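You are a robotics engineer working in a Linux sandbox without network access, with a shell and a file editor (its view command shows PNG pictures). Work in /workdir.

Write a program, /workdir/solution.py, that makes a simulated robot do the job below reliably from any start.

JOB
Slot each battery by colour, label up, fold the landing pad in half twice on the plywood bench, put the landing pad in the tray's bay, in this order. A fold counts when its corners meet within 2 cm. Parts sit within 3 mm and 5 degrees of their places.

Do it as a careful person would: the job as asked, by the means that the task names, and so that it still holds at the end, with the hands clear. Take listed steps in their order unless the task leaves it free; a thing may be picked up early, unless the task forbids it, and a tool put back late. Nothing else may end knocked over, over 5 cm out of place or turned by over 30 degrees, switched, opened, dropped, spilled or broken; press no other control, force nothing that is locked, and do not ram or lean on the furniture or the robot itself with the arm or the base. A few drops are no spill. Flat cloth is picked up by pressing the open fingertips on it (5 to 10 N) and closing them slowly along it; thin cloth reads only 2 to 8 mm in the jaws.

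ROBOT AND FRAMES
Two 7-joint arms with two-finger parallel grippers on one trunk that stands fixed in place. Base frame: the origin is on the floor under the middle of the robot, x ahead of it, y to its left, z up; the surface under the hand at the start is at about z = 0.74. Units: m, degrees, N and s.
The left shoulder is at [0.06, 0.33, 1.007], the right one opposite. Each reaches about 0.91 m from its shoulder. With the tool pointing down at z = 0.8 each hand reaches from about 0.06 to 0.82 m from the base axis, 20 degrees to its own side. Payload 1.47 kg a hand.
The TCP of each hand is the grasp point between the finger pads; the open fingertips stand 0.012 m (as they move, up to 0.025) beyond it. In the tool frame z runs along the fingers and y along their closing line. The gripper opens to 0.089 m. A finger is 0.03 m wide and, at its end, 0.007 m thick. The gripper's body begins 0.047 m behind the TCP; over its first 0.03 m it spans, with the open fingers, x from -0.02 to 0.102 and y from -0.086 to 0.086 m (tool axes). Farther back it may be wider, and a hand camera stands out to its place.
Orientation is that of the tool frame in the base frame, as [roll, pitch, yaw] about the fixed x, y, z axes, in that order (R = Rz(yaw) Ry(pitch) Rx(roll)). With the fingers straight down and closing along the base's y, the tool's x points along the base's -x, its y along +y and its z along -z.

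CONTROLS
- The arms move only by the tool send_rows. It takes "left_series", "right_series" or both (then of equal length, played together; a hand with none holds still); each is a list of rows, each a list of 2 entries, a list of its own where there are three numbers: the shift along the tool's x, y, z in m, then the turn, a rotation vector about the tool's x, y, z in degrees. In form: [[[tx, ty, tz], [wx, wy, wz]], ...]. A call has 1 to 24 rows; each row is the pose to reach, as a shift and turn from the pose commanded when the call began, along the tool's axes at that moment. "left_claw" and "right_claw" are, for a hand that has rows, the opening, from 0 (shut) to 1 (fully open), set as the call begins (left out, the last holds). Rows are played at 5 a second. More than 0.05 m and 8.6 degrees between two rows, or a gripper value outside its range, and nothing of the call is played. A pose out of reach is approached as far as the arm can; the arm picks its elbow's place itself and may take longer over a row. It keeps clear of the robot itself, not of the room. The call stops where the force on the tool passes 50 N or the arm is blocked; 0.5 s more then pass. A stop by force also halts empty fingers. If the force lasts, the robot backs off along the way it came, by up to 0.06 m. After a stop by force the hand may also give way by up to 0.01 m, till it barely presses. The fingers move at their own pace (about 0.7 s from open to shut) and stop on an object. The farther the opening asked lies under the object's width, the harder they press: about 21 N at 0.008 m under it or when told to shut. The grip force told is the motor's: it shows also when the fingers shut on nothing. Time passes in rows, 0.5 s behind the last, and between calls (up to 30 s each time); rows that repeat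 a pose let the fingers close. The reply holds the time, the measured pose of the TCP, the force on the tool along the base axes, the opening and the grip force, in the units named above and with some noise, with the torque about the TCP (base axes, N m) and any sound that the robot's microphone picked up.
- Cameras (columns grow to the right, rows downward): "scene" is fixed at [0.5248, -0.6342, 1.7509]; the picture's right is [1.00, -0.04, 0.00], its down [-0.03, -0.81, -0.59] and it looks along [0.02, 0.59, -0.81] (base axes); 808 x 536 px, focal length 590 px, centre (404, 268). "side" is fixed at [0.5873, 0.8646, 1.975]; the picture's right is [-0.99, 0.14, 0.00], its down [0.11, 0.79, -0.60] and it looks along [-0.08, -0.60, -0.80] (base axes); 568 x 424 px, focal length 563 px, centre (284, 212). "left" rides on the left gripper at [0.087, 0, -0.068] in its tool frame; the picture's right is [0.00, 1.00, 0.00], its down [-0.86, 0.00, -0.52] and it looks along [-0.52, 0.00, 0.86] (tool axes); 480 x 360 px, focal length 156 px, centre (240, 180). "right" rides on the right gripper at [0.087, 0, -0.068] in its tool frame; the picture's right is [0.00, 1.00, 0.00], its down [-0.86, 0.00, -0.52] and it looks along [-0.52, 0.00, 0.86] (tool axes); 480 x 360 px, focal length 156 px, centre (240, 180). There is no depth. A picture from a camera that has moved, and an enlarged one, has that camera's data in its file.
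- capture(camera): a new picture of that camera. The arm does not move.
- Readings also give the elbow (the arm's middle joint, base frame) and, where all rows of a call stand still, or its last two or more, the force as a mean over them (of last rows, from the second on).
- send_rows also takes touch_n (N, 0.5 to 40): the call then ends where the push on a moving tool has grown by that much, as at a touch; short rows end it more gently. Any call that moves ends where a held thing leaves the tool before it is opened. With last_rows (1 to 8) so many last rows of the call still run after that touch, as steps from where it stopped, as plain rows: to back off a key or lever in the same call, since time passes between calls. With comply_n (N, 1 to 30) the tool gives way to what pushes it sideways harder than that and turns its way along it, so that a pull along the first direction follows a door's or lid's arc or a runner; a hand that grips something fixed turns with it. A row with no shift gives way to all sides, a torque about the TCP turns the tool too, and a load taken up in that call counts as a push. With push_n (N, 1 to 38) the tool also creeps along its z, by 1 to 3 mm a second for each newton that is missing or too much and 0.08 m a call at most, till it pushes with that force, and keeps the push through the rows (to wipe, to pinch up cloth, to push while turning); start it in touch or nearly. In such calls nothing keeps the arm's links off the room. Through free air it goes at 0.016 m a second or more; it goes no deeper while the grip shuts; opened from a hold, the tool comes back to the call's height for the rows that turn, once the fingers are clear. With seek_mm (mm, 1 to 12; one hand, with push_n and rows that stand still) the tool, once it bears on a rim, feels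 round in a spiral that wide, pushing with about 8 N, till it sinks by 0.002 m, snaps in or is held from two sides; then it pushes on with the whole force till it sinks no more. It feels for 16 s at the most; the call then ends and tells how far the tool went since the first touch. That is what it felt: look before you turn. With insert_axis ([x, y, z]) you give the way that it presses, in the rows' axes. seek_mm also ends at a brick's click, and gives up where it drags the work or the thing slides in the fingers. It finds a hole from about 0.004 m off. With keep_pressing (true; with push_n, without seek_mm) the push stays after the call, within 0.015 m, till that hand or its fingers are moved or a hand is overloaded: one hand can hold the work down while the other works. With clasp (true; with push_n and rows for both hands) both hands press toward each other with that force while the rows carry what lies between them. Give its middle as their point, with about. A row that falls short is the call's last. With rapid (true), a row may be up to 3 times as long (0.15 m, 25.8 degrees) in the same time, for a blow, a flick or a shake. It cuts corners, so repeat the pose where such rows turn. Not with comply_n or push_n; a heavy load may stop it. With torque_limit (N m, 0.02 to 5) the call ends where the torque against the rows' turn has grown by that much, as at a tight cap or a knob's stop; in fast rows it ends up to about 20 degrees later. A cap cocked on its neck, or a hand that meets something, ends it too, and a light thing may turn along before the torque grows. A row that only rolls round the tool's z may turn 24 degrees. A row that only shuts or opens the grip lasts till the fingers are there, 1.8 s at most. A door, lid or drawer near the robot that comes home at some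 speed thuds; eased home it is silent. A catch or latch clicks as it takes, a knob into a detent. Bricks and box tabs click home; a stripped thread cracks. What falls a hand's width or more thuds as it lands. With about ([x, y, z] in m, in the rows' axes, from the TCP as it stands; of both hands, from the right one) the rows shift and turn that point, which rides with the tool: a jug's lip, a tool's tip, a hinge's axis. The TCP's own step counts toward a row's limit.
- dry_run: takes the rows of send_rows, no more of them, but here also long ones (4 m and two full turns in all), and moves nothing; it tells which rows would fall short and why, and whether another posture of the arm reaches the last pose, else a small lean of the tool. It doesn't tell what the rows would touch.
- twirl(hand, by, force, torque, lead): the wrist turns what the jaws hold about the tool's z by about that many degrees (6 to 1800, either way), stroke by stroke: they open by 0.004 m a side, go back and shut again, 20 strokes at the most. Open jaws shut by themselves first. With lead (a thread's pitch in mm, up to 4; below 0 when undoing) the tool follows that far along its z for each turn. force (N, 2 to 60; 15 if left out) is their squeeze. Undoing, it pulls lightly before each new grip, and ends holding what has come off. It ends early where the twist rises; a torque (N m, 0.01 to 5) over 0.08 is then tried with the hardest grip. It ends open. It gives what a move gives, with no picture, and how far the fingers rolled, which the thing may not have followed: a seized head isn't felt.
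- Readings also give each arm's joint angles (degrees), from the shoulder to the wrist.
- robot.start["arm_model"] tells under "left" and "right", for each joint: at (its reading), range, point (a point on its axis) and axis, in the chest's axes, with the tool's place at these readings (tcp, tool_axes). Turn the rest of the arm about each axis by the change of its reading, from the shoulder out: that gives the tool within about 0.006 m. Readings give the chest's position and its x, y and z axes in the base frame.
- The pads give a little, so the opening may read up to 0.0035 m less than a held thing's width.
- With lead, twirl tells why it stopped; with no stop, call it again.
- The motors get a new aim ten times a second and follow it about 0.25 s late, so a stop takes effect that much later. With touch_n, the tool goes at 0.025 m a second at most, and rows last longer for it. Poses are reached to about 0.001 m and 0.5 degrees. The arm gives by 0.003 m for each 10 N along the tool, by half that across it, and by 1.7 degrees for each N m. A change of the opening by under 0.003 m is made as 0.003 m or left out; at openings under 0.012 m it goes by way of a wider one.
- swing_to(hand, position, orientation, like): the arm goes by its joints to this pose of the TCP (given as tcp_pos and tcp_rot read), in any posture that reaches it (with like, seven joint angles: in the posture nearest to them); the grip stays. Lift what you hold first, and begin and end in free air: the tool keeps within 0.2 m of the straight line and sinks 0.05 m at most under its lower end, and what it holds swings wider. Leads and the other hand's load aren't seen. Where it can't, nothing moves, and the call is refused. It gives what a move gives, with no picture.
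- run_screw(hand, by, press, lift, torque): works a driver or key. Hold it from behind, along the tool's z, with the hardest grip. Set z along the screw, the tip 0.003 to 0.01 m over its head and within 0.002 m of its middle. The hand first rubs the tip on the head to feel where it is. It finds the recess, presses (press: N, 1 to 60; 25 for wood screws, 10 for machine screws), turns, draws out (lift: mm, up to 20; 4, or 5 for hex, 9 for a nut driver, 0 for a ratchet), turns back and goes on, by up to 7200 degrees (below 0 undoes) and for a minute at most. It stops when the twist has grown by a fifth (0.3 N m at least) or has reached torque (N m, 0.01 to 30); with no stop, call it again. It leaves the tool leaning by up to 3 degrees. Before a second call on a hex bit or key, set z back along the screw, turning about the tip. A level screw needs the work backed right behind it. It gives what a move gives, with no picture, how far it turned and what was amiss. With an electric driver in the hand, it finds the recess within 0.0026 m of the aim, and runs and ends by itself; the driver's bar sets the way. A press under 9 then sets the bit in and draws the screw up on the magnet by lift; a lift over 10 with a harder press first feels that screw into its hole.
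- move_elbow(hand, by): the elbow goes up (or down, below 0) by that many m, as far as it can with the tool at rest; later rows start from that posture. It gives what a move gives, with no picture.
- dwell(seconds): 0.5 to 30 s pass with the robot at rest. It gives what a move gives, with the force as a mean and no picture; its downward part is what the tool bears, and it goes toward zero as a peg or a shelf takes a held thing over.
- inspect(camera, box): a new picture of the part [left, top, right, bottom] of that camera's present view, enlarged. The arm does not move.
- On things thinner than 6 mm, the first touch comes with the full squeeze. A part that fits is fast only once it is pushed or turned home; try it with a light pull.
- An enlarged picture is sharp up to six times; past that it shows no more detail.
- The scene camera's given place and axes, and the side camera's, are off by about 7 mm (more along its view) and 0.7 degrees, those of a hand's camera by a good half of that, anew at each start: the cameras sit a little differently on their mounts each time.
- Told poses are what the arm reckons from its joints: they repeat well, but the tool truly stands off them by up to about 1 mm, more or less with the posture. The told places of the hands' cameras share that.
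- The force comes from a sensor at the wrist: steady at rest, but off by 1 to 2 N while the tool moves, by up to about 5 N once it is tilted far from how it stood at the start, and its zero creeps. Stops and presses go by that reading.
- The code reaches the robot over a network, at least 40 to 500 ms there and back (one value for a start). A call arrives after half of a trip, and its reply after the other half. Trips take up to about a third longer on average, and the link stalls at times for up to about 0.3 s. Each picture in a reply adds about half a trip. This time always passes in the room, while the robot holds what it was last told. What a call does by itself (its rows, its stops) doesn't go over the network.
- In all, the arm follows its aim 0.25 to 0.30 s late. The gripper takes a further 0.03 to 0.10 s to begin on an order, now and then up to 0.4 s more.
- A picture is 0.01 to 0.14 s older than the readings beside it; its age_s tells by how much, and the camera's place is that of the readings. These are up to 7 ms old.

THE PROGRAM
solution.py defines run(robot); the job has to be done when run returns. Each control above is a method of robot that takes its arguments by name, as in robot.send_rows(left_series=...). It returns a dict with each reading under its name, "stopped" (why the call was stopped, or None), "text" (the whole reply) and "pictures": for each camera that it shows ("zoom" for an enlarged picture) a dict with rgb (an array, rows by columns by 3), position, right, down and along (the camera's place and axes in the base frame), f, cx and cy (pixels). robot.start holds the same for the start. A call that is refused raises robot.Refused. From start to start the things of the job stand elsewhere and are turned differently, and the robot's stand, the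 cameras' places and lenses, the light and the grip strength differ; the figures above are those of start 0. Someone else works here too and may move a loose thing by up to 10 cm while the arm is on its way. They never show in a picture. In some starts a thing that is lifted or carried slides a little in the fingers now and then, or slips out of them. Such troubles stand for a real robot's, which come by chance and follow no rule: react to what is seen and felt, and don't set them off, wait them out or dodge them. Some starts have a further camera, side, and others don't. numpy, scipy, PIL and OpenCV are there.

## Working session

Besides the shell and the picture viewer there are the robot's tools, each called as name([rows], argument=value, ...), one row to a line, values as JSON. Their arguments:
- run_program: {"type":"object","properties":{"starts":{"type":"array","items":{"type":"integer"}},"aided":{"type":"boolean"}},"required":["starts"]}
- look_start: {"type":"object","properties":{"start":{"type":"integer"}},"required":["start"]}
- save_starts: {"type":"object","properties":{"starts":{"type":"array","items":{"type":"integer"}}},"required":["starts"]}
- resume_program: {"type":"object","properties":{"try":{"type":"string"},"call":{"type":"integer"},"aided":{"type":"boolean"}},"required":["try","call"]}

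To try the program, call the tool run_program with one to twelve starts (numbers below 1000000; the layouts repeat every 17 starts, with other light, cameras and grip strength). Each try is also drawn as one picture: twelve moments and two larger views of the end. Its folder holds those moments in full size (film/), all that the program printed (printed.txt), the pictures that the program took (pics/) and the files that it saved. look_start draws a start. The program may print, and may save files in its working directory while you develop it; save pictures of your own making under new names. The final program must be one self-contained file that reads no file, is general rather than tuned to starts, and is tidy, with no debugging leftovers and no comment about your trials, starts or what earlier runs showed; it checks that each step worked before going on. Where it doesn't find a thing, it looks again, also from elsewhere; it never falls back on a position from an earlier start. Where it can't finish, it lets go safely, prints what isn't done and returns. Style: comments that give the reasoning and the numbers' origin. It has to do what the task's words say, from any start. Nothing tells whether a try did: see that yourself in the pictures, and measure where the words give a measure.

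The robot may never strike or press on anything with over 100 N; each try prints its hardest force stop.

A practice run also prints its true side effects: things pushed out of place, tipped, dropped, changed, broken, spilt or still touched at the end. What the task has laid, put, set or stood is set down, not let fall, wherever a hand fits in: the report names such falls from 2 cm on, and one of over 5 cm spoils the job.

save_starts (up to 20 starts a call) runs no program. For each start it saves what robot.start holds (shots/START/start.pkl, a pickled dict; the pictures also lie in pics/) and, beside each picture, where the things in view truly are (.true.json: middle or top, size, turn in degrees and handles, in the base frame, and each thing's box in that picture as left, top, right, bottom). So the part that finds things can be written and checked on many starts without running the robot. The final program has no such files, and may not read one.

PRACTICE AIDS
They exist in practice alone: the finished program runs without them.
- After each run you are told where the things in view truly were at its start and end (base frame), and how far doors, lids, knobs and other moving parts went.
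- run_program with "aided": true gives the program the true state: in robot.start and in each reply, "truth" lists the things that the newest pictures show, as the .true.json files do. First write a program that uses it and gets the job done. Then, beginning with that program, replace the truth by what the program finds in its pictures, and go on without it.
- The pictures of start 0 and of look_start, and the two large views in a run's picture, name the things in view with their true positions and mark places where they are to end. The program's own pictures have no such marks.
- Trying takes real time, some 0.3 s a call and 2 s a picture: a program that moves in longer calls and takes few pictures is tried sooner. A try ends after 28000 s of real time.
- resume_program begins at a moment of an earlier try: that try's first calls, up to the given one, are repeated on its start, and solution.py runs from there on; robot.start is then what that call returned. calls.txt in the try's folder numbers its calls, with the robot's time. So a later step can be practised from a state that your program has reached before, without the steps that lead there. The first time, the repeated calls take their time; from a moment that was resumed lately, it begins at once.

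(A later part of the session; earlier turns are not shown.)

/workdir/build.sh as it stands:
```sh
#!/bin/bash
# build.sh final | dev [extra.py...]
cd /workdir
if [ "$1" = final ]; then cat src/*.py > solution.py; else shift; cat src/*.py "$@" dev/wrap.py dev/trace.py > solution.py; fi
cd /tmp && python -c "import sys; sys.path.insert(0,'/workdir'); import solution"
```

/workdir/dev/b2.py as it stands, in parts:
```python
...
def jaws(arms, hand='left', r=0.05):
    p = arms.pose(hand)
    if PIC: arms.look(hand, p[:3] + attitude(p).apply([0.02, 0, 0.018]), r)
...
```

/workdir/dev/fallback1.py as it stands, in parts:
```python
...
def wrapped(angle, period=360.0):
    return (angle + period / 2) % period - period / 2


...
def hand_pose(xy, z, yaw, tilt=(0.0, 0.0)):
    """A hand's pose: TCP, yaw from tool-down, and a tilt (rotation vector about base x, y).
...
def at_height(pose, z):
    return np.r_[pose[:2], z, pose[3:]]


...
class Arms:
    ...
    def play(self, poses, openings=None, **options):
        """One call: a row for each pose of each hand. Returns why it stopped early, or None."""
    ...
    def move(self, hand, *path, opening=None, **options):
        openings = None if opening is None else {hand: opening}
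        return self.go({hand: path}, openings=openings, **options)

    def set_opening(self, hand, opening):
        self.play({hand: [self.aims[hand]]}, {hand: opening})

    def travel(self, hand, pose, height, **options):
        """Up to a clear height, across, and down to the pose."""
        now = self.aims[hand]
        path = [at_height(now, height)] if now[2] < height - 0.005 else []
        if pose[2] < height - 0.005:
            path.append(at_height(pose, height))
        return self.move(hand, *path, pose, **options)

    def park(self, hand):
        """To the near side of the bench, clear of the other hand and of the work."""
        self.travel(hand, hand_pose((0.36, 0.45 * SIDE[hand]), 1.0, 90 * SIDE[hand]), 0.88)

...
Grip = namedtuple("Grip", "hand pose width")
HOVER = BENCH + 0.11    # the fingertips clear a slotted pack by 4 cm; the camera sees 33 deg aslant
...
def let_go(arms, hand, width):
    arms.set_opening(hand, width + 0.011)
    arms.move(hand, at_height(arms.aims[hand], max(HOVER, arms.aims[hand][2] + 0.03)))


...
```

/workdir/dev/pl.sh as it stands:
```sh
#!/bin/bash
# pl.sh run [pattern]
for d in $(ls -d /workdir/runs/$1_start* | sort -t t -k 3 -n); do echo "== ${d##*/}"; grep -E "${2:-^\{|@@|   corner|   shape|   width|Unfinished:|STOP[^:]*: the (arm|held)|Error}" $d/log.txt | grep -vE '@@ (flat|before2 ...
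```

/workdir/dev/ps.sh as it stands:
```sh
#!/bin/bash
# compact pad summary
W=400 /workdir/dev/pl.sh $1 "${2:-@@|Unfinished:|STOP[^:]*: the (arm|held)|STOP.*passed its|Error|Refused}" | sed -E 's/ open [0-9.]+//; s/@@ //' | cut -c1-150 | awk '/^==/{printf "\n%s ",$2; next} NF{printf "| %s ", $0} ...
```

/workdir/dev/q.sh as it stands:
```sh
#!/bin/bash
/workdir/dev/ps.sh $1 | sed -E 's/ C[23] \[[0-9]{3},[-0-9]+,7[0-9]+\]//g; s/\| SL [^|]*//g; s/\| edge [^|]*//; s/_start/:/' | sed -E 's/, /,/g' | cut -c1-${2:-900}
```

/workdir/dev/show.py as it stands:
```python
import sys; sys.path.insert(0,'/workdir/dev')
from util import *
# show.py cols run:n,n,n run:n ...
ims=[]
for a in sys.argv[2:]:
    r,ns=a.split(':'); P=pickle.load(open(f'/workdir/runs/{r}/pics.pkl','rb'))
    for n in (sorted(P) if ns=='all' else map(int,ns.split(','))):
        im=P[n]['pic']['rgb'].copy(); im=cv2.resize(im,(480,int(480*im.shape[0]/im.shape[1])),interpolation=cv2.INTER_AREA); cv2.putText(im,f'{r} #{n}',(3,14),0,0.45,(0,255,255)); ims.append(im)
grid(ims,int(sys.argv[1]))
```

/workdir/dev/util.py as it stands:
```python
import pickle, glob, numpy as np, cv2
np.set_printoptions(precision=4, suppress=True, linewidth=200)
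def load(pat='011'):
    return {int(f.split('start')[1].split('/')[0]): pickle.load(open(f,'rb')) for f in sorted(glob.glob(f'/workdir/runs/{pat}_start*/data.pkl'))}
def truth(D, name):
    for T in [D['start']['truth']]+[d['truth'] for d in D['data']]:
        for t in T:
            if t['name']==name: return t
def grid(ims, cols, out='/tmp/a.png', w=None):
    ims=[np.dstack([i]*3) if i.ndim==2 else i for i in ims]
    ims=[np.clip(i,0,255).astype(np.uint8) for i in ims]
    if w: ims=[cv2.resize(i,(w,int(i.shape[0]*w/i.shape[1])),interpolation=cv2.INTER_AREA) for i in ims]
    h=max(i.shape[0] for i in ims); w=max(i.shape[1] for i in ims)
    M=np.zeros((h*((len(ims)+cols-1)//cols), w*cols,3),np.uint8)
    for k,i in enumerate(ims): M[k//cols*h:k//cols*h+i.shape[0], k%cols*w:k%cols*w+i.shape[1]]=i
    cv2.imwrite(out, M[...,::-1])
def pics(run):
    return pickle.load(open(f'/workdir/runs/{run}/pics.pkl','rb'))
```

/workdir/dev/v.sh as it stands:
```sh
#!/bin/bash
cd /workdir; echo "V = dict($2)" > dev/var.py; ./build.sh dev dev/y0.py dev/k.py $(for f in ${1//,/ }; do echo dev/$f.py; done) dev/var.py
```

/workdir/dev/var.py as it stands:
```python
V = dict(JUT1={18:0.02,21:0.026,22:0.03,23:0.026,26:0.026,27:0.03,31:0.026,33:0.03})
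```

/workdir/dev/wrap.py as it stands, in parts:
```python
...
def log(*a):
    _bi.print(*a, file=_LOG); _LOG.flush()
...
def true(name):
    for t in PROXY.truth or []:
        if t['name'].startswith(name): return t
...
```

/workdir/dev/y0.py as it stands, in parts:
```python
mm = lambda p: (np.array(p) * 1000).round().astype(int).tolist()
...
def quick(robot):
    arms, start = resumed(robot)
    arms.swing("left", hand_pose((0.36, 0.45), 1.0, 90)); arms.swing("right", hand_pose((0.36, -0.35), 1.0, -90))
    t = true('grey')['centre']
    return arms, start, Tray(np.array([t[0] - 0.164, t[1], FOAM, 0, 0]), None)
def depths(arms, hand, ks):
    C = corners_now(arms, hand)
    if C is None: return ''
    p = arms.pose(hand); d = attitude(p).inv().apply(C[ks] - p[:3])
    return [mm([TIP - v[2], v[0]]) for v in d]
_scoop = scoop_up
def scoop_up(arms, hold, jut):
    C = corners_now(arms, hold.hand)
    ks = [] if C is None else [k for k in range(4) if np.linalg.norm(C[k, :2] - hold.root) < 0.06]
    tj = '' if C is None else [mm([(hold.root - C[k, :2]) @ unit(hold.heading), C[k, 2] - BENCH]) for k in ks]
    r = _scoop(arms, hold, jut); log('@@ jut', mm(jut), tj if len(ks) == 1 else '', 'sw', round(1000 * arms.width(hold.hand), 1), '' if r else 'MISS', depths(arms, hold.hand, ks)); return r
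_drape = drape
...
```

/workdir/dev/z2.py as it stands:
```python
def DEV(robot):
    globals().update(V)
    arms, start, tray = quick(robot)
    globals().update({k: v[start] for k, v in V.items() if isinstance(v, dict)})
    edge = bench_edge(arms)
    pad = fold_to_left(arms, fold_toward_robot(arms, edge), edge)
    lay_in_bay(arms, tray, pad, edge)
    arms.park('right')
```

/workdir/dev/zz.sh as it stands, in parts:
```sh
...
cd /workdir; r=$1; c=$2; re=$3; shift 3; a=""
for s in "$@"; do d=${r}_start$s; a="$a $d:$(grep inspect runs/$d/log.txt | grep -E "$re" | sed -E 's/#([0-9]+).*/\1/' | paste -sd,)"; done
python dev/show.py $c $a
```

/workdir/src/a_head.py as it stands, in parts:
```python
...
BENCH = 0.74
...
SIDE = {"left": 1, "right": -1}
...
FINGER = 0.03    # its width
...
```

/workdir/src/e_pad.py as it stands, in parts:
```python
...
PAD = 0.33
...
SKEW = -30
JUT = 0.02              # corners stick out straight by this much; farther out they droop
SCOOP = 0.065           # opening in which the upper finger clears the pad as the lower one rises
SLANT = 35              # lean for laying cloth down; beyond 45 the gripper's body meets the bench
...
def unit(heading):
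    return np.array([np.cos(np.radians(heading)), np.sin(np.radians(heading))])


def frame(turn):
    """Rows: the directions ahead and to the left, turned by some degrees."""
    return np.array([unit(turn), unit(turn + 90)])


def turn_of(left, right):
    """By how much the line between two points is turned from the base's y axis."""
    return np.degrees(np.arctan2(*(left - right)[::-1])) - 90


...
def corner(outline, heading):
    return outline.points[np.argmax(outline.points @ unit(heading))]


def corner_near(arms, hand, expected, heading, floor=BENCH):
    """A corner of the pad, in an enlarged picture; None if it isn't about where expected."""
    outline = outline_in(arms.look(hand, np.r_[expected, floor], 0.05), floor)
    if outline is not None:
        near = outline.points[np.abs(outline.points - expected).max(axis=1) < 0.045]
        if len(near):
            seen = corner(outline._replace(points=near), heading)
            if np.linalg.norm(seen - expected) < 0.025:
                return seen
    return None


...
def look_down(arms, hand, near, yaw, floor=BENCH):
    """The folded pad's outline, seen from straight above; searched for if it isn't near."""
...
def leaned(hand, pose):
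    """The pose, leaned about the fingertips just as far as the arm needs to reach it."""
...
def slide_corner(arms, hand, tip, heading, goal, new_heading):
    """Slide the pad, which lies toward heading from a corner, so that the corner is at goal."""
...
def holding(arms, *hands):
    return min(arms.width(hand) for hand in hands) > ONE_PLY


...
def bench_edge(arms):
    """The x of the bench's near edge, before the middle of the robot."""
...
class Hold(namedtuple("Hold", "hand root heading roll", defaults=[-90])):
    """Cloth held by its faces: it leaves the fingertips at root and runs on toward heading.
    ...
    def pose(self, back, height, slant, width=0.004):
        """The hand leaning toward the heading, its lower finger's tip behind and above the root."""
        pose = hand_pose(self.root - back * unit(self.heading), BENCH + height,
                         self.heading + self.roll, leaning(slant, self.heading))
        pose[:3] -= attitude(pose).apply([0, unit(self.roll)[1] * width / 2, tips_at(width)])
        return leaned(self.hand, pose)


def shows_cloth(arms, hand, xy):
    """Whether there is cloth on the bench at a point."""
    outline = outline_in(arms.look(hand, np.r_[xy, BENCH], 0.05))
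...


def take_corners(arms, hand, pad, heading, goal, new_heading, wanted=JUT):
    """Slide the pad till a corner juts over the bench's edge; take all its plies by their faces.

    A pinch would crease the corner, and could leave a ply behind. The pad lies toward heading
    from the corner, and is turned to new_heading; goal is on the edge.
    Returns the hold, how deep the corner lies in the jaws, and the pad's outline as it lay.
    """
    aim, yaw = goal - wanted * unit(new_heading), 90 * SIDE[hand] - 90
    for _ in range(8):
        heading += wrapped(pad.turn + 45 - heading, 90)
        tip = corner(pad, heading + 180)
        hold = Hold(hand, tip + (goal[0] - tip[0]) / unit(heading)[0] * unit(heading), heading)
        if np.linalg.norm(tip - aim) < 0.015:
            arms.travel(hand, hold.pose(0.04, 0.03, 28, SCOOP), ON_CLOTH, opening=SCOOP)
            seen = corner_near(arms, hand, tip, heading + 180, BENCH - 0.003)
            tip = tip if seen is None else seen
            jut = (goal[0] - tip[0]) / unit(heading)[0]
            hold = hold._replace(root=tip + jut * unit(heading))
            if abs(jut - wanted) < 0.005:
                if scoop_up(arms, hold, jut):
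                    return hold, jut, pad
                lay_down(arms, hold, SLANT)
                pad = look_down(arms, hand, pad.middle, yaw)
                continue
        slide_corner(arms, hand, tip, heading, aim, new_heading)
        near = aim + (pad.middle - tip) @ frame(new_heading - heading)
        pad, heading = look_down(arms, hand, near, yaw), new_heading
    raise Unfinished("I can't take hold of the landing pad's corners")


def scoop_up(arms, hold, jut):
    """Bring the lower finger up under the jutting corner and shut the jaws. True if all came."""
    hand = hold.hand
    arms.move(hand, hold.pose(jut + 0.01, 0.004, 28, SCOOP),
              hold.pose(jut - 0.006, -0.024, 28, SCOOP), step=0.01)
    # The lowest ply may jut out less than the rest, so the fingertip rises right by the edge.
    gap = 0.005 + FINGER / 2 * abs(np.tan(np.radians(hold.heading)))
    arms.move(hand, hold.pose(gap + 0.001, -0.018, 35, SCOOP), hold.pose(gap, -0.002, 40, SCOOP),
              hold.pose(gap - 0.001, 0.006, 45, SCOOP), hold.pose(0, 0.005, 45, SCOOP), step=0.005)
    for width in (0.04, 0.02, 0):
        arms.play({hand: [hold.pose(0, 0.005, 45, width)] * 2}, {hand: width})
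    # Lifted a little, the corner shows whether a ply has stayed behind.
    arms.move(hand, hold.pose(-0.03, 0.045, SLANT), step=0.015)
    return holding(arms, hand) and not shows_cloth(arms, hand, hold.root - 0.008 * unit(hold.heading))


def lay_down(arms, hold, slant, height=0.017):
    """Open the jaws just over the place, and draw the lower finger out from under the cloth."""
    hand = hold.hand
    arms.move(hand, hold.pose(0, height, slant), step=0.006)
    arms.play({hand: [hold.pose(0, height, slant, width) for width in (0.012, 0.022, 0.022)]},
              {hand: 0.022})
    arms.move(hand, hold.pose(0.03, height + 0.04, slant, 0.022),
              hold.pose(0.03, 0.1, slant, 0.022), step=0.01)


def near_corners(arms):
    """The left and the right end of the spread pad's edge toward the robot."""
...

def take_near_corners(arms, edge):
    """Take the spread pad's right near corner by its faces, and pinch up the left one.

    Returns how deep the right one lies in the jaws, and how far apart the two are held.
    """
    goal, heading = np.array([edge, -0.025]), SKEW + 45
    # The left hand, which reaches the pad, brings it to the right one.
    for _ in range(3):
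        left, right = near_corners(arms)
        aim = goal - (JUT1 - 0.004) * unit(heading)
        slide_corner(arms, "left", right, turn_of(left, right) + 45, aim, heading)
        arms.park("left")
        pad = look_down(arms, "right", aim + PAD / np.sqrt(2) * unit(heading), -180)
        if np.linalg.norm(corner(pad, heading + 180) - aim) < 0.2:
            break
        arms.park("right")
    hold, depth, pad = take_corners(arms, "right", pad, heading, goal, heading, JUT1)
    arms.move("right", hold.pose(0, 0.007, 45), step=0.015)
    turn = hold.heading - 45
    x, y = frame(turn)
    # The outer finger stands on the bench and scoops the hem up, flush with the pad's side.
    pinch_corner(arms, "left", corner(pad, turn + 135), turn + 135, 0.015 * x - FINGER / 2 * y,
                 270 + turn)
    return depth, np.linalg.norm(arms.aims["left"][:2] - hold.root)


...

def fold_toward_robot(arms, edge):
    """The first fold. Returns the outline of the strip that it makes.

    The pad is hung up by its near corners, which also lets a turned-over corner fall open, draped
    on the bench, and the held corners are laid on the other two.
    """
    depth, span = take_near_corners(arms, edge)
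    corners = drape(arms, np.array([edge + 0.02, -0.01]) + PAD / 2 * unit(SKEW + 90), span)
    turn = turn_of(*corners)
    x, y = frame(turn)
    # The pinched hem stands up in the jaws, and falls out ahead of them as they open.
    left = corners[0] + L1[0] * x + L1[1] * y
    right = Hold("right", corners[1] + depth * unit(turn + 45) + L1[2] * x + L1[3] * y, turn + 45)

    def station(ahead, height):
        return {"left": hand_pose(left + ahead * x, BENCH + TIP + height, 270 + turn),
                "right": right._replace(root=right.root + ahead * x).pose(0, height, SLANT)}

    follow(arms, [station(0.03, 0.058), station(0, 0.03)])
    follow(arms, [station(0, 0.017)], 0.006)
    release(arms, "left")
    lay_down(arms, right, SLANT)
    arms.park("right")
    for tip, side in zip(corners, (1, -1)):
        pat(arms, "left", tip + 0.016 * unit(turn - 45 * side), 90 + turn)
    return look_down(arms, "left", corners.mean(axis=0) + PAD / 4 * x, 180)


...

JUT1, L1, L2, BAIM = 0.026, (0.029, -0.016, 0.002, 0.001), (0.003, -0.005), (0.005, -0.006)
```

```bash
cd /workdir; dev/q.sh 091
```

```text
091:18 | jut 19 [[21,-2]] sw 1.6  [[12,-1]] | w 2.0 | drape 7 len 330 turn -31 err [-2,-3] [4,1] [[12,-1]] | F1 R [6,4,5] L [-1,-5,7] | jut 21  sw 2.0  [[18,1],[22,1]] | w 4.0 | F2 C0 [2,-3,8] C1 [5,-3,7] C2 [1,-2,9] MAX 9 top 28 | jut 19  sw 3.2  [[24,0],[20,1],[24,-1],[19,1]] | BAY C0 [2,-1,5] C1 [6,-8,4] C2 [2,-8,6] MAX 11 top 27 
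091:21 | jut 26 [[25,-6]] sw 1.6  [[24,-2]] | w 3.9 | drape 14 len 331 turn -26 err [-1,-4] [1,-2] [[23,-3]] | F1 R [4,-1,0] L [-2,0,0] | jut 21  sw 2.0  [[22,-3],[20,1]] | w 9.4 | F2 C0 [-10,-1,0] C1 [-2,5,3] C2 [-5,-3,3] MAX 10 top 27 | jut 17  sw 2.7  [[21,3],[20,13],[18,4],[13,10]] | BAY C0 [-6,-2,0] C1 [3,-1,4] C2 [1,-12,4] MAX 13 top 28 
091:22 | jut 29 [[26,-9]] sw 1.6  [[28,-6]] | w 2.4 | drape 21 len 336 turn -26 err [0,-1] [0,1] [[28,-6]] | F1 R [1,0,0] L [-6,-2,0] | jut 21  sw 1.9  [[22,-2],[19,-2]] | w 8.8 | F2 C0 [-8,-1,0] C1 [-3,4,3] C2 [-4,-3,3] MAX 9 top 30 | #153 313.8  [slide<slide_corner<take_corners<lay_in_bay] {} r: [0.2883,-0.0006,0.8022] [180.0,0.4,90.2] F[-0.1,0.0,-0.1] w0.0787/0.0 STOP row 3 (right | jut 22  sw 3.2  [[21,-2],[23,6],[22,-1],[13,6]] | BAY C0 [-9,-1,0] C1 [-5,-4,5] C2 [-6,-12,4] MAX 14 top 33 
091:23 | jut 22 [[23,-3]] sw 1.4  [[7,-3]] | w 2.7 | drape 7 len 331 turn -32 err [0,-2] [3,1] [[7,-3]] | F1 R [15,5,10] L [2,-6,1] | jut 23  sw 2.0  [[14,-6],[25,2]] | w 2.0 | F2 C0 [3,-4,1] C1 [8,1,2] C2 [-5,1,1] MAX 14 top 33 | jut 21  sw 2.7  [[14,6],[17,14],[27,-1],[14,5]] | BAY C0 [5,-4,1] C1 [10,0,3] C2 [-8,-9,1] MAX 20 top 25 
091:26 | jut 22 [[24,-3]] sw 1.6  [[12,-3]] | w 2.4 | drape 7 len 332 turn -30 err [2,-1] [4,1] [[11,-4]] | F1 R [10,6,2] L [6,-1,1] | jut 21  sw 2.0  [[16,-3],[24,0]] | w 3.2 | F2 C0 [7,0,0] C1 [8,1,3] C2 [0,1,4] MAX 8 top 31 | jut 18  sw 3.2  [[16,8],[17,8],[23,3],[17,3]] | BAY C0 [6,-2,1] C1 [7,-5,4] C2 [-1,-7,4] MAX 9 top 34 
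091:27 | #22 41.0  [slide<slide_corner<take_corners<take_near_corners<fold_toward_robot] {} r: [0.2784,-0.0107,0.7974] [179.9,0.0,105.0] F[0.0,-0.3,-0.1] w0.07 | jut 32 [[29,-10]] sw 1.7  [[20,-5]] | w 2.4 | drape 7 len 335 turn -27 err [0,-3] [-4,-1] [[21,-6]] | F1 R [12,0,-2] L [2,-3,1] | #83 145.9  [slide<slide_corner<take_corners<fold_to_left] {} l: [0.2862,-0.007,0.8012] [180.0,0.1,-75.0] F[0.0,0.4,-0.3] w0.0799/0.0 STOP row 3 (left  | jut 18  sw 2.0  [[14,-5],[21,5]] | w 2.7 | F2 C0 [-1,-3,1] C1 [6,0,2] C2 [-7,-3,1] MAX 13 top 21 | jut 20  sw 2.7  [[19,10],[17,17],[25,5],[19,12]] | BAY C0 [0,-6,1] C1 [6,-9,2] C2 [-6,-13,0] MAX 15 top 26 
091:31 | #22 43.0  [slide<slide_corner<take_corners<take_near_corners<fold_toward_robot] {} r: [0.2822,-0.0088,0.7977] [180.0,-0.1,105.3] F[-0.3,0.3,0.2] w0.08 | jut 29 [[29,-9]] sw 1.6  [[19,-4]] | w 4.4 | drape 14 len 332 turn -27 err [1,-3] [5,-1] [[18,-4]] | F1 R [11,4,1] L [1,-3,1] | jut 23  sw 2.0  [[18,-5],[25,1]] | w 5.2 | F2 C0 [0,-2,1] C1 [9,1,4] C2 [0,-1,4] MAX 10 top 34 | jut 18  sw 3.2  [[20,1],[18,10],[23,0],[17,3]] | BAY C0 [3,-3,1] C1 [12,-4,4] C2 [2,-8,5] MAX 13 top 39 
091:33 | #31 56.6  [slide<slide_corner<take_corners<take_near_corners<fold_toward_robot] {} r: [0.278,-0.0102,0.7967] [-180.0,-0.2,105.0] F[-0.1,0.2,-0.2] w0.0 | #77 143.8  [slide<slide_corner<take_corners<take_near_corners<fold_toward_robot] {} r: [0.2781,-0.0102,0.8069] [179.9,-0.1,104.9] F[0.0,-0.2,0.0] w0.0 | <run_path>.Unfinished: I cant take hold of the landing pads corners 
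```

```bash
cd /workdir; grep -E "shape|inspect" runs/091_start33/log.txt | cut -c1-110 | head -20; rm -f /tmp/a.png; python dev/show.py 3 091_start33:$(grep -E "capture|inspect" runs/091_start33/log.txt | grep -E "look_down|inspect" | sed -E 's/#([0-9]+).*/\1/' | sed -n '2,7p' | paste -sd,)
```

```text
#6 inspect {'camera': 'right', 'box': [159, 68, 288, 164]} [look<bench_edge<DEV]
   shape [0.4188 0.0308] [0.3465 0.3289] -25.5 0.752
   shape [0.4079 0.071 ] [0.3577 0.322 ] -13.1 0.758
   shape [0.3956 0.0612] [0.3548 0.3258] -5.5 0.728
   shape [0.403  0.0085] [0.3656 0.3022] -26.3 0.74
   shape [0.3918 0.0062] [0.3952 0.3204] -37.4 0.705
   shape [0.348 0.047] [0.3176 0.3218] 44.2 0.736
   shape [0.3391 0.0946] [0.2476 0.3511] -3.8 0.787
   shape [0.3345 0.058 ] [0.2466 0.3926] -3.2 0.747
   shape [0.3341 0.0265] [0.2939 0.303 ] 42.3 0.76
```

View /tmp/a.png

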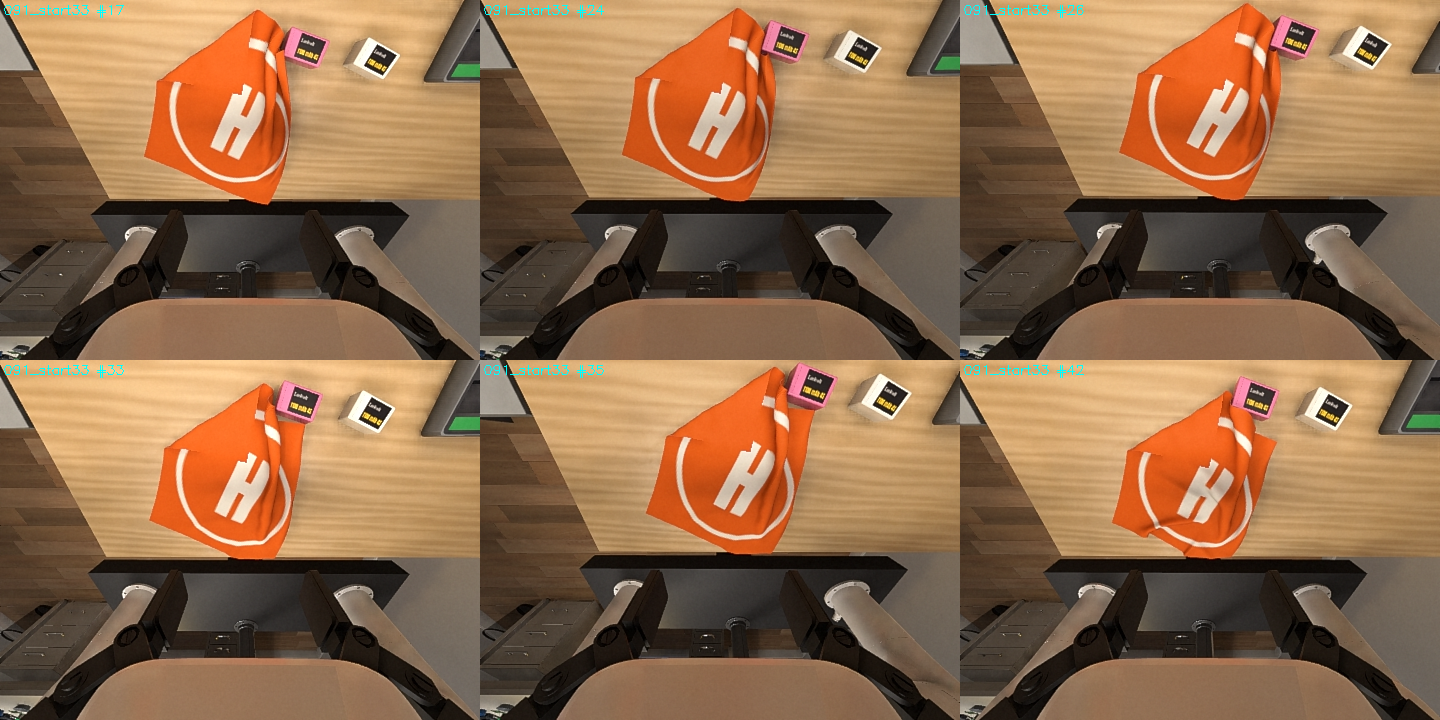

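```bash
cd /workdir; python - <<'E'
p='src/e_pad.py'; s=open(p).read()
def rep(a,b):
    global s
    assert s.count(a)==1,(s.count(a),a)
    s=s.replace(a,b)
rep('''def corner_near(''','''def square_corner(outline, heading):
    """Where two sides meet. That also places a corner that hangs out of sight over an edge."""
    axes = frame(outline.turn)
    axes *= np.sign(axes @ unit(heading))[:, None]
    return (outline.points @ axes.T).max(axis=0) @ axes


def corner_near(''')
rep('''def take_corners(arms, hand, pad, heading, goal, new_heading, wanted=JUT):''','''def take_corners(arms, hand, pad, heading, goal, new_heading, one_ply=False):''')
rep('''    aim, yaw = goal - wanted * unit(new_heading), 90 * SIDE[hand] - 90
''','''    wanted = JUT1 if one_ply else JUT
    aim, yaw = goal - wanted * unit(new_heading), 90 * SIDE[hand] - 90
''')
rep('''        tip = corner(pad, heading + 180)
        hold = Hold(hand, tip + (goal''','''        tip, square = corner(pad, heading + 180), square_corner(pad, heading + 180)
        if tip[0] < goal[0] + 0.005 and square[0] < tip[0] - 0.02:
            tip = square
        hold = Hold(hand, tip + (goal''')
rep('''                if scoop_up(arms, hold, jut):
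                    return hold, jut, pad
''','''                # A stack slides up the advancing finger; one ply would stick to it and buckle.
                depth = jut - finger_gap(hold) * one_ply
                hold = hold._replace(root=tip + depth * unit(heading))
                if scoop_up(arms, hold, jut, jut - depth):
                    return hold, depth, pad
''')
a=s.index("def scoop_up("); b=s.index("def lay_down(")
s=s[:a]+'''def finger_gap(hold):
    """How near the fingertip's middle can come to the bench's edge, with 5 mm to spare."""
    return 0.005 + FINGER / 2 * abs(np.tan(np.radians(hold.heading)))


def scoop_up(arms, hold, jut, short):
    """Bring the lower finger up under the jutting corner and shut the jaws. True if all came.

    The hold's root is short of the bench's edge by so much.
    """
    hand, depth, gap = hold.hand, jut - short, finger_gap(hold) - short
    arms.move(hand, hold.pose(depth + 0.01, 0.004, 28, SCOOP),
              hold.pose(depth - 0.006, -0.024, 28, SCOOP), step=0.01)
    # The lowest ply may jut out less than the rest, so the fingertip rises right by the edge.
    arms.move(hand, hold.pose(gap + 0.001, -0.018, 35, SCOOP), hold.pose(gap, -0.002, 40, SCOOP),
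              hold.pose(max(gap - 0.001, 0), 0.006, 45, SCOOP), hold.pose(0, 0.005, 45, SCOOP),
              step=0.005)
    for width in (0.04, 0.02, 0):
        arms.play({hand: [hold.pose(0, 0.005, 45, width)] * 2}, {hand: width})
    # Lifted a little, the corner shows whether a ply has stayed behind.
    arms.move(hand, hold.pose(-0.03, 0.045, SLANT), step=0.015)
    return holding(arms, hand) and not shows_cloth(arms, hand, hold.root - 0.008 * unit(hold.heading))


'''+s[b:]
rep("def take_near_corners(arms, edge):","def take_near_corners(arms, goal):")
rep("    goal, heading = np.array([edge, -0.025]), SKEW + 45\n","    heading = SKEW + 45\n")
rep("goal, heading, JUT1)","goal, heading, one_ply=True)")
rep("def fold_toward_robot(arms, edge):","def fold_toward_robot(arms, edge, tray):")
rep("    depth, span = take_near_corners(arms, edge)\n","    # Turned by SKEW, the pad reaches 0.17 m to the right of its near corner: keep it off the tray.\n    depth, span = take_near_corners(arms, np.array([edge, min(tray.pose[1] + 0.43, 0.11)]))\n")
rep("JUT1, L1, L2, BAIM = 0.026,","JUT1, L1, L2, BAIM = 0.025,")
open(p,'w').write(s)
E
sed -i 's/fold_toward_robot(arms, edge)/fold_toward_robot(arms, edge, tray)/' src/f_main.py dev/z2.py
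python - <<'E'
p='/workdir/dev/y0.py'; s=open(p).read()
s=s.replace("def scoop_up(arms, hold, jut):","def scoop_up(arms, hold, jut, short):").replace("_scoop(arms, hold, jut); log('@@ jut', mm(jut)","_scoop(arms, hold, jut, short); log('@@ d', mm(jut - short)")
s=s.replace("    t = true('grey')['centre']\n","""    t = true('grey')['centre']
    P = [true(n) for n in ('pink', 'blue')]
    for k, p in enumerate(P):
        yaw = -90 + wrapped(p.get('turn_deg', p.get('turn', -90)) - 90, 180)
        g = Grip('right', leaned('right', hand_pose(p['centre'], BENCH + 0.036, yaw)), 0.034)
        arms.travel('right', at_height(g.pose, 0.82), HOVER, opening=0.07); arms.move('right', g.pose); arms.set_opening('right', 0)
        arms.travel('right', hand_pose((0.36 + 0.07 * k, t[1] - 0.1), BENCH + 0.038, -90), 0.84); let_go(arms, 'right', 0.04)
""")
open(p,'w').write(s)
E
python -c "
import json,glob
d=json.load(open(glob.glob('/workdir/shots/0/**/*scene.true.json',recursive=True)[0])); print((d if isinstance(d,list) else d['things'])[0])"
cat > dev/z3.py <<'E'
def DEV(robot):
    global JUT1
    arms, start, tray = quick(robot)
    edge = bench_edge(arms)
    goal, heading = np.array([edge, V['Y'][start]]), SKEW + 45
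    left, right = near_corners(arms)
    aim = goal - (JUT1 - 0.002) * unit(heading)
    slide_corner(arms, "left", right, turn_of(left, right) + 45, aim, heading)
    arms.park("left")
    for JUT1 in (0.025, 0.022, 0.025, 0.028):
        pad = look_down(arms, "right", aim + PAD / np.sqrt(2) * unit(heading), -180)
        hold, depth, pad = take_corners(arms, "right", pad, heading, goal, heading, True)
        arms.move("right", hold.pose(0, 0.02, 35), step=0.015)
        lay_down(arms, hold._replace(root=hold.root), SLANT)
E
dev/v.sh z3 "Y={18:-0.02,21:0.0,22:0.03,23:-0.02,26:0.11,27:0.08,31:0.11,33:-0.02}"
```

```text
{'name': 'green flight pack', 'centre': [0.62, -0.113, 0.756], 'size': [0.062, 0.034, 0.033], 'yaw': -98.0, 'tilt': 0, 'foot_top_z': [0.74, 0.773], 'box': [436, 330, 456, 368]}
```

```bash
cd /workdir; sed -i "s/p.get('turn_deg', p.get('turn', -90))/p['yaw']/" dev/y0.py; dev/v.sh z3 "Y={18:-0.02,21:0.0,22:0.03,23:-0.02,26:0.11,27:0.08,31:0.11,33:-0.02}"; python - <<'E'
p='/workdir/dev/ps.sh'; s=open(p).read()
s=s.replace('| sed -E \'s/ open','| grep -v "^#[0-9]* [0-9.]* *.slide<" | sed -E \'s/ open'); open(p,'w').write(s); print(s)
E
```

```text
#!/bin/bash
# compact pad summary
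W=400 /workdir/dev/pl.sh $1 "${2:-@@|Unfinished:|STOP[^:]*: the (arm|held)|STOP.*passed its|Error|Refused}" | grep -v "^#[0-9]* [0-9.]* *.slide<" | sed -E 's/ open [0-9.]+//; s/@@ //' | cut -c1-150 | awk '/^==/{printf "\n%s ",$2; next} NF{printf "| %s ", $0}'; echo
```

run_program(starts=[18,22,26,27,31,33], aided=true)

```text
start 18: the program ran to its end; ended at 150 s after 103 calls; force stops 0; side effects: none; picture: runs/092_start18/film.png
truly, at the start (base frame, m): green flight pack middle [0.621, -0.187, 0.756], turned -103.0 degrees; pink flight pack middle [0.532, -0.118, 0.756], turned -58.0 degrees; white flight pack middle [0.527, -0.215, 0.756], turned -88.0 degrees; blue flight pack middle [0.633, -0.062, 0.756], turned -109.0 degrees; landing pad middle [0.607, 0.151, 0.741], its own corners [[0.469, 0.335, 0.741], [0.428, 0.01, 0.741], [0.757, -0.026, 0.741], [0.668, 0.167, 0.741]], 88% lying open; plywood bench top [0.625, -0.325, 0.74], turned -90.0 degrees; tray's bay top [0.714, -0.45, 0.744], turned -90.0 degrees; grey field tray middle [0.67, -0.45, 0.758], turned -90.0 degrees
truly, at the end (base frame, m): green flight pack middle [0.621, -0.187, 0.756], turned -103.0 degrees; pink flight pack middle [0.36, -0.551, 0.756], turned -90.0 degrees; white flight pack middle [0.527, -0.215, 0.756], turned -88.0 degrees; blue flight pack middle [0.43, -0.551, 0.756], turned -90.0 degrees; landing pad middle [0.417, 0.037, 0.741], its own corners [[0.357, 0.258, 0.741], [0.198, -0.032, 0.732], [0.497, -0.18, 0.741], [0.478, 0.031, 0.741]], 89% lying open; plywood bench top [0.625, -0.325, 0.74], turned -90.0 degrees; tray's bay top [0.714, -0.45, 0.744], turned -90.0 degrees; white lead middle [0.6, 0.535, 0.742]; yellow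 lead middle [0.6, 0.68, 0.742]; white plug middle [0.698, 0.495, 0.746], turned -90.0 degrees; white plug middle [0.698, 0.575, 0.746], turned -90.0 degrees

start 22: the program ran to its end; ended at 185 s after 103 calls; force stops 0; side effects: none; picture: runs/092_start22/film.png
truly, at the start (base frame, m): green flight pack middle [0.632, -0.166, 0.756], turned -82.0 degrees; pink flight pack middle [0.542, -0.04, 0.756], turned -106.0 degrees; white flight pack middle [0.557, -0.144, 0.756], turned -87.0 degrees; blue flight pack middle [0.64, -0.029, 0.756], turned -72.0 degrees; landing pad middle [0.617, 0.171, 0.741], its own corners [[0.452, 0.332, 0.741], [0.462, 0.005, 0.741], [0.792, 0.02, 0.741], [0.674, 0.196, 0.741]], 89% lying open; plywood bench top [0.625, -0.275, 0.74], turned -90.0 degrees; tray's bay top [0.714, -0.4, 0.744], turned -90.0 degrees; grey field tray middle [0.67, -0.4, 0.758], turned -90.0 degrees
truly, at the end (base frame, m): green flight pack middle [0.632, -0.166, 0.756], turned -82.0 degrees; pink flight pack middle [0.373, -0.487, 0.756], turned -90.0 degrees; white flight pack middle [0.557, -0.143, 0.756], turned -87.0 degrees; blue flight pack middle [0.566, -0.214, 0.771], turned -60.0 degrees; landing pad middle [0.415, 0.085, 0.741], its own corners [[0.35, 0.305, 0.741], [0.197, 0.013, 0.73], [0.5, -0.129, 0.741], [0.476, 0.08, 0.741]], 89% lying open; plywood bench top [0.625, -0.275, 0.74], turned -90.0 degrees; tray's bay top [0.714, -0.4, 0.744], turned -90.0 degrees; white lead middle [0.6, 0.585, 0.742]; white plug middle [0.698, 0.545, 0.746], turned -90.0 degrees; yellow lead middle [0.6, 0.73, 0.742]

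start 26: the program ran to its end; ended at 168 s after 103 calls; force stops 0; side effects: none; picture: runs/092_start26/film.png
truly, at the start (base frame, m): green flight pack middle [0.628, -0.166, 0.756], turned -98.0 degrees; pink flight pack middle [0.574, -0.06, 0.756], turned -69.0 degrees; white flight pack middle [0.532, -0.152, 0.756], turned -82.0 degrees; blue flight pack middle [0.639, -0.023, 0.756], turned -81.0 degrees; landing pad middle [0.697, 0.206, 0.741], its own corners [[0.58, 0.405, 0.741], [0.503, 0.086, 0.741], [0.825, 0.014, 0.741], [0.759, 0.216, 0.741]], 88% lying open; plywood bench top [0.625, -0.275, 0.74], turned -90.0 degrees; tray's bay top [0.714, -0.4, 0.744], turned -90.0 degrees; grey field tray middle [0.67, -0.4, 0.758], turned -90.0 degrees
truly, at the end (base frame, m): green flight pack middle [0.628, -0.166, 0.756], turned -98.0 degrees; pink flight pack middle [0.383, -0.432, 0.756], turned -92.0 degrees; white flight pack middle [0.532, -0.152, 0.756], turned -82.0 degrees; blue flight pack middle [0.429, -0.5, 0.756], turned -90.0 degrees; landing pad middle [0.418, 0.163, 0.741], its own corners [[0.364, 0.385, 0.741], [0.199, 0.099, 0.733], [0.492, -0.056, 0.741], [0.48, 0.155, 0.741]], 89% lying open; plywood bench top [0.625, -0.275, 0.74], turned -90.0 degrees; tray's bay top [0.714, -0.4, 0.744], turned -90.0 degrees; white lead middle [0.6, 0.585, 0.742]; white plug middle [0.698, 0.545, 0.746], turned -90.0 degrees; yellow lead middle [0.6, 0.73, 0.742]

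start 27: the program ran to its end; ended at 173 s after 113 calls; force stops 0; side effects: none; picture: runs/092_start27/film.png
truly, at the start (base frame, m): green flight pack middle [0.656, -0.137, 0.756], turned -112.0 degrees; pink flight pack middle [0.53, -0.078, 0.756], turned -102.0 degrees; white flight pack middle [0.553, -0.178, 0.756], turned -111.0 degrees; blue flight pack middle [0.66, -0.048, 0.756], turned -76.0 degrees; landing pad middle [0.682, 0.2, 0.741], its own corners [[0.487, 0.322, 0.741], [0.566, 0.004, 0.741], [0.885, 0.089, 0.741], [0.733, 0.237, 0.741]], 89% lying open; plywood bench top [0.625, -0.275, 0.74], turned -90.0 degrees; tray's bay top [0.714, -0.4, 0.744], turned -90.0 degrees; grey field tray middle [0.67, -0.4, 0.758], turned -90.0 degrees
truly, at the end (base frame, m): green flight pack middle [0.656, -0.137, 0.756], turned -112.0 degrees; pink flight pack middle [0.359, -0.499, 0.756], turned -90.0 degrees; white flight pack middle [0.553, -0.178, 0.756], turned -111.0 degrees; blue flight pack middle [0.431, -0.501, 0.756], turned -90.0 degrees; landing pad middle [0.417, 0.131, 0.741], its own corners [[0.36, 0.352, 0.741], [0.197, 0.065, 0.731], [0.494, -0.087, 0.741], [0.478, 0.124, 0.741]], 89% lying open; plywood bench top [0.625, -0.275, 0.74], turned -90.0 degrees; tray's bay top [0.714, -0.4, 0.744], turned -90.0 degrees; white lead middle [0.6, 0.585, 0.742]; white plug middle [0.698, 0.545, 0.746], turned -90.0 degrees; yellow lead middle [0.6, 0.73, 0.742]

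start 31: the program ran to its end; ended at 159 s after 103 calls; force stops 0; side effects: none; picture: runs/092_start31/film.png
truly, at the start (base frame, m): green flight pack middle [0.667, -0.139, 0.756], turned -65.0 degrees; pink flight pack middle [0.577, -0.002, 0.756], turned -84.0 degrees; white flight pack middle [0.567, -0.124, 0.756], turned -118.0 degrees; blue flight pack middle [0.652, -0.018, 0.756], turned -95.0 degrees; landing pad middle [0.6, 0.225, 0.741], its own corners [[0.468, 0.414, 0.741], [0.416, 0.091, 0.741], [0.743, 0.043, 0.741], [0.661, 0.239, 0.741]], 88% lying open; plywood bench top [0.625, -0.275, 0.74], turned -90.0 degrees; tray's bay top [0.714, -0.4, 0.744], turned -90.0 degrees; grey field tray middle [0.67, -0.4, 0.758], turned -90.0 degrees
truly, at the end (base frame, m): green flight pack middle [0.667, -0.139, 0.756], turned -65.0 degrees; pink flight pack middle [0.36, -0.5, 0.756], turned -90.0 degrees; white flight pack middle [0.567, -0.124, 0.756], turned -118.0 degrees; blue flight pack middle [0.649, -0.018, 0.756], turned -85.0 degrees; landing pad middle [0.416, 0.166, 0.741], its own corners [[0.358, 0.387, 0.741], [0.197, 0.099, 0.731], [0.498, -0.049, 0.741], [0.477, 0.16, 0.741]], 89% lying open; plywood bench top [0.625, -0.275, 0.74], turned -90.0 degrees; tray's bay top [0.714, -0.4, 0.744], turned -90.0 degrees; white lead middle [0.6, 0.585, 0.742]; white plug middle [0.698, 0.545, 0.746], turned -90.0 degrees; yellow lead middle [0.6, 0.73, 0.742]

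start 33: the program ran to its end; ended at 252 s after 152 calls; force stops 0; side effects: none; picture: runs/092_start33/film.png
truly, at the start (base frame, m): green flight pack middle [0.624, -0.235, 0.756], turned -59.0 degrees; pink flight pack middle [0.532, -0.066, 0.756], turned -104.0 degrees; white flight pack middle [0.52, -0.178, 0.756], turned -109.0 degrees; blue flight pack middle [0.669, -0.097, 0.756], turned -101.0 degrees; landing pad middle [0.601, 0.171, 0.741], its own corners [[0.435, 0.331, 0.741], [0.447, 0.003, 0.741], [0.777, 0.021, 0.741], [0.658, 0.197, 0.741]], 88% lying open; plywood bench top [0.625, -0.325, 0.74], turned -90.0 degrees; tray's bay top [0.714, -0.45, 0.744], turned -90.0 degrees; grey field tray middle [0.67, -0.45, 0.758], turned -90.0 degrees
truly, at the end (base frame, m): green flight pack middle [0.624, -0.235, 0.756], turned -59.0 degrees; pink flight pack middle [0.36, -0.55, 0.756], turned -90.0 degrees; white flight pack middle [0.52, -0.178, 0.756], turned -109.0 degrees; blue flight pack middle [0.43, -0.551, 0.756], turned -90.0 degrees; landing pad middle [0.389, 0.038, 0.744], its own corners [[0.297, 0.245, 0.741], [0.219, 0.01, 0.741], [0.472, -0.176, 0.743], [0.442, 0.032, 0.741]], 77% lying open; plywood bench top [0.625, -0.325, 0.74], turned -90.0 degrees; tray's bay top [0.714, -0.45, 0.744], turned -90.0 degrees; white lead middle [0.6, 0.535, 0.742]; yellow lead middle [0.6, 0.68, 0.742]; white plug middle [0.698, 0.495, 0.746], turned -90.0 degrees; white plug middle [0.698, 0.575, 0.746], turned -90.0 degrees
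_corners
    raise Unfinished("I can't take hold of the landing pad's corners")
<run_path>.Unfinished: I can't take hold of the landing pad's corners
```

```bash
cd /workdir; dev/q.sh 092
```

```text
092:18 | d 14 [[15,-5]] sw 1.6  [[14,-1]] | d 15 [[16,-5]] sw 1.6  [[17,-1]] | d 17 [[17,-7]] sw 1.6  [[19,-3]] | d 17 [[17,-7]] sw 1.6  [[18,-3]] 
092:22 | #7 17.7  [quick<DEV] {} r: [0.3612,-0.5036,0.797] [-180.0,0.0,89.7] F[-0.6,-0.3,1.0] w0.0/21.9 STOP row 17 (right hand): the held thing left the tool; | #13 30.4  [quick<DEV] {} r: [0.5261,-0.2838,0.8397] [179.6,-0.3,98.5] F[-0.1,0.1,-0.2] w0.0/19.8 STOP row 10 (right hand): the held thing left the too | d 15 [[14,-7]] sw 1.6  [[15,-4]] | d 17 [[15,-7]] sw 1.6  [[17,-4]] | d 18 [[15,-8]] sw 1.6  [[18,-6]] | d 18 [[16,-9]] sw 1.6  [[18,-6]] 
092:26 | #7 16.2  [quick<DEV] {} r: [0.36,-0.4996,0.8305] [179.9,0.1,90.0] F[0.4,-0.2,-0.1] w0.0/17.6 STOP row 16 (right hand): the held thing left the tool; t | d 17 [[17,-5]] sw 1.6  [[15,-7]] | d 17 [[17,-6]] sw 1.6  [[18,-4]] | d 17 [[17,-7]] sw 1.6  [[14,-5]] | d 15 [[16,-6]] sw 1.6  [[17,-5]] 
092:27 | d 16 [[15,-8]] sw 1.7  [[16,-3]] | d 15 [[14,-6]] sw 1.7  [[16,-3]] | d 18 [[16,-7]] sw 1.7  [[17,-3]] | d 18 [[16,-9]] sw 1.7  [[18,-4]] 
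092:31 | #13 27.1  [quick<DEV] {} r: [0.6304,-0.0648,0.8399] [179.9,0.1,85.4] F[-0.1,0.0,0.0] w0.0/18.5 STOP row 4 (right hand): the held thing left the tool;  | d 15 [[16,-7]] sw 1.6  [[17,-2]] | d 17 [[17,-9]] sw 1.6  [[19,-4]] | d 17 [[17,-9]] sw 1.6  [[20,-4]] | d 17 [[16,-10]] sw 1.6  [[19,-4]] 
092:33 | d 18 [[17,-7]] sw 1.8  [[18,-3]] | d 16 [[14,-6]] sw 1.8  [[17,-3]] | d 19 [[16,-8]] sw 1.8  [[18,-4]] | <run_path>.Unfinished: I cant take hold of the landing pads corners 
```

```bash
cd /workdir; grep -E "shape|inspect|slide<.*push_n|@@" runs/092_start33/log.txt | grep -v "press<" | sed -E 's/\[(look|slide)[^]]*\]//' | cut -c1-110 | tail -28; rm -f /tmp/a.png; python dev/show.py 3 092_start33:$(sed -n '/@@ d 19/,$p' runs/092_start33/log.txt | grep -E "capture|inspect" | grep -E "look_down|inspect" | sed -E 's/#([0-9]+).*/\1/' | sed -n '1,6p' | paste -sd,)
```

```text
   shape [0.442  0.0152] [0.3901 0.3495] -29.4 0.809
#51 inspect {'camera': 'right', 'box': [144, 131, 283, 235]} 
#55 93.4   {'push_n': 5} r: [0.2853, -0.0011, 0.7569] [180.0, -0.2, 105.4] F[-1.2, -0.1, 4.4] w0.0805/1.4  
   shape [0.4398 0.0151] [0.3846 0.353 ] -28.8 0.809
#61 inspect {'camera': 'right', 'box': [144, 131, 284, 235]} 
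#70 inspect {'camera': 'right', 'box': [87, 140, 248, 260]} 
@@ d 16 [[14, -6]] sw 1.8  [[17, -3]]
   shape [0.4411 0.0145] [0.3899 0.3513] -29.1 0.811
#80 inspect {'camera': 'right', 'box': [144, 132, 282, 236]} 
#89 inspect {'camera': 'right', 'box': [88, 141, 247, 260]} 
@@ d 19 [[16, -8]] sw 1.8  [[18, -4]]
   shape [0.4411 0.0165] [0.3915 0.3509] -29.6 0.809
#100 154.0   {'push_n': 5} r: [0.2809, -0.004, 0.7566] [-179.8, 0.0, 105.0] F[-0.9, -1.2, 5.3] w0.0808/1.8  
   shape [0.4395 0.0146] [0.3899 0.3531] -29.5 0.802
#107 167.3   {'push_n': 5} r: [0.28, -0.0042, 0.7564] [-179.9, -0.1, 105.1] F[-0.8, -1.1, 5.6] w0.0808/2.1  
   shape [0.4399 0.0152] [0.3987 0.3496] -31.1 0.783
#114 180.3   {'push_n': 5} r: [0.2799, -0.004, 0.7566] [-179.9, -0.2, 104.9] F[-1.0, -0.8, 5.0] w0.0808/1.3  
   shape [0.4397 0.0162] [0.4014 0.3483] -31.6 0.774
#121 193.2   {'push_n': 5} r: [0.2797, -0.0033, 0.7567] [-180.0, 0.0, 105.1] F[-1.2, -0.2, 4.8] w0.0808/1.8  
   shape [0.4395 0.0147] [0.3963 0.3496] -30.9 0.766
#128 206.4   {'push_n': 5} r: [0.2803, -0.004, 0.7564] [179.9, -0.1, 105.1] F[-1.2, -0.3, 4.8] w0.0808/2.2  
   shape [0.4468 0.023 ] [0.4446 0.3101] -40.7 0.744
#135 219.6   {'push_n': 5} r: [0.2814, -0.0034, 0.7567] [179.7, 0.0, 104.9] F[1.5, 0.6, 4.4] w0.0808/1.8  
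   shape [0.3794 0.037 ] [0.3399 0.3235] -24.2 0.854
#142 232.8   {'push_n': 5} r: [0.2803, -0.0032, 0.7562] [-179.6, -0.3, 105.1] F[-1.6, -0.1, 6.9] w0.0812/3.0  
   shape [0.3869 0.0313] [0.3242 0.3305] -22.5 0.854
#149 246.3   {'push_n': 5} r: [0.2794, -0.0046, 0.7554] [-179.9, 0.0, 105.2] F[-1.5, -1.5, 5.7] w0.0812/2.3  
   shape [0.3868 0.0337] [0.3251 0.3261] -23.3 0.827
```

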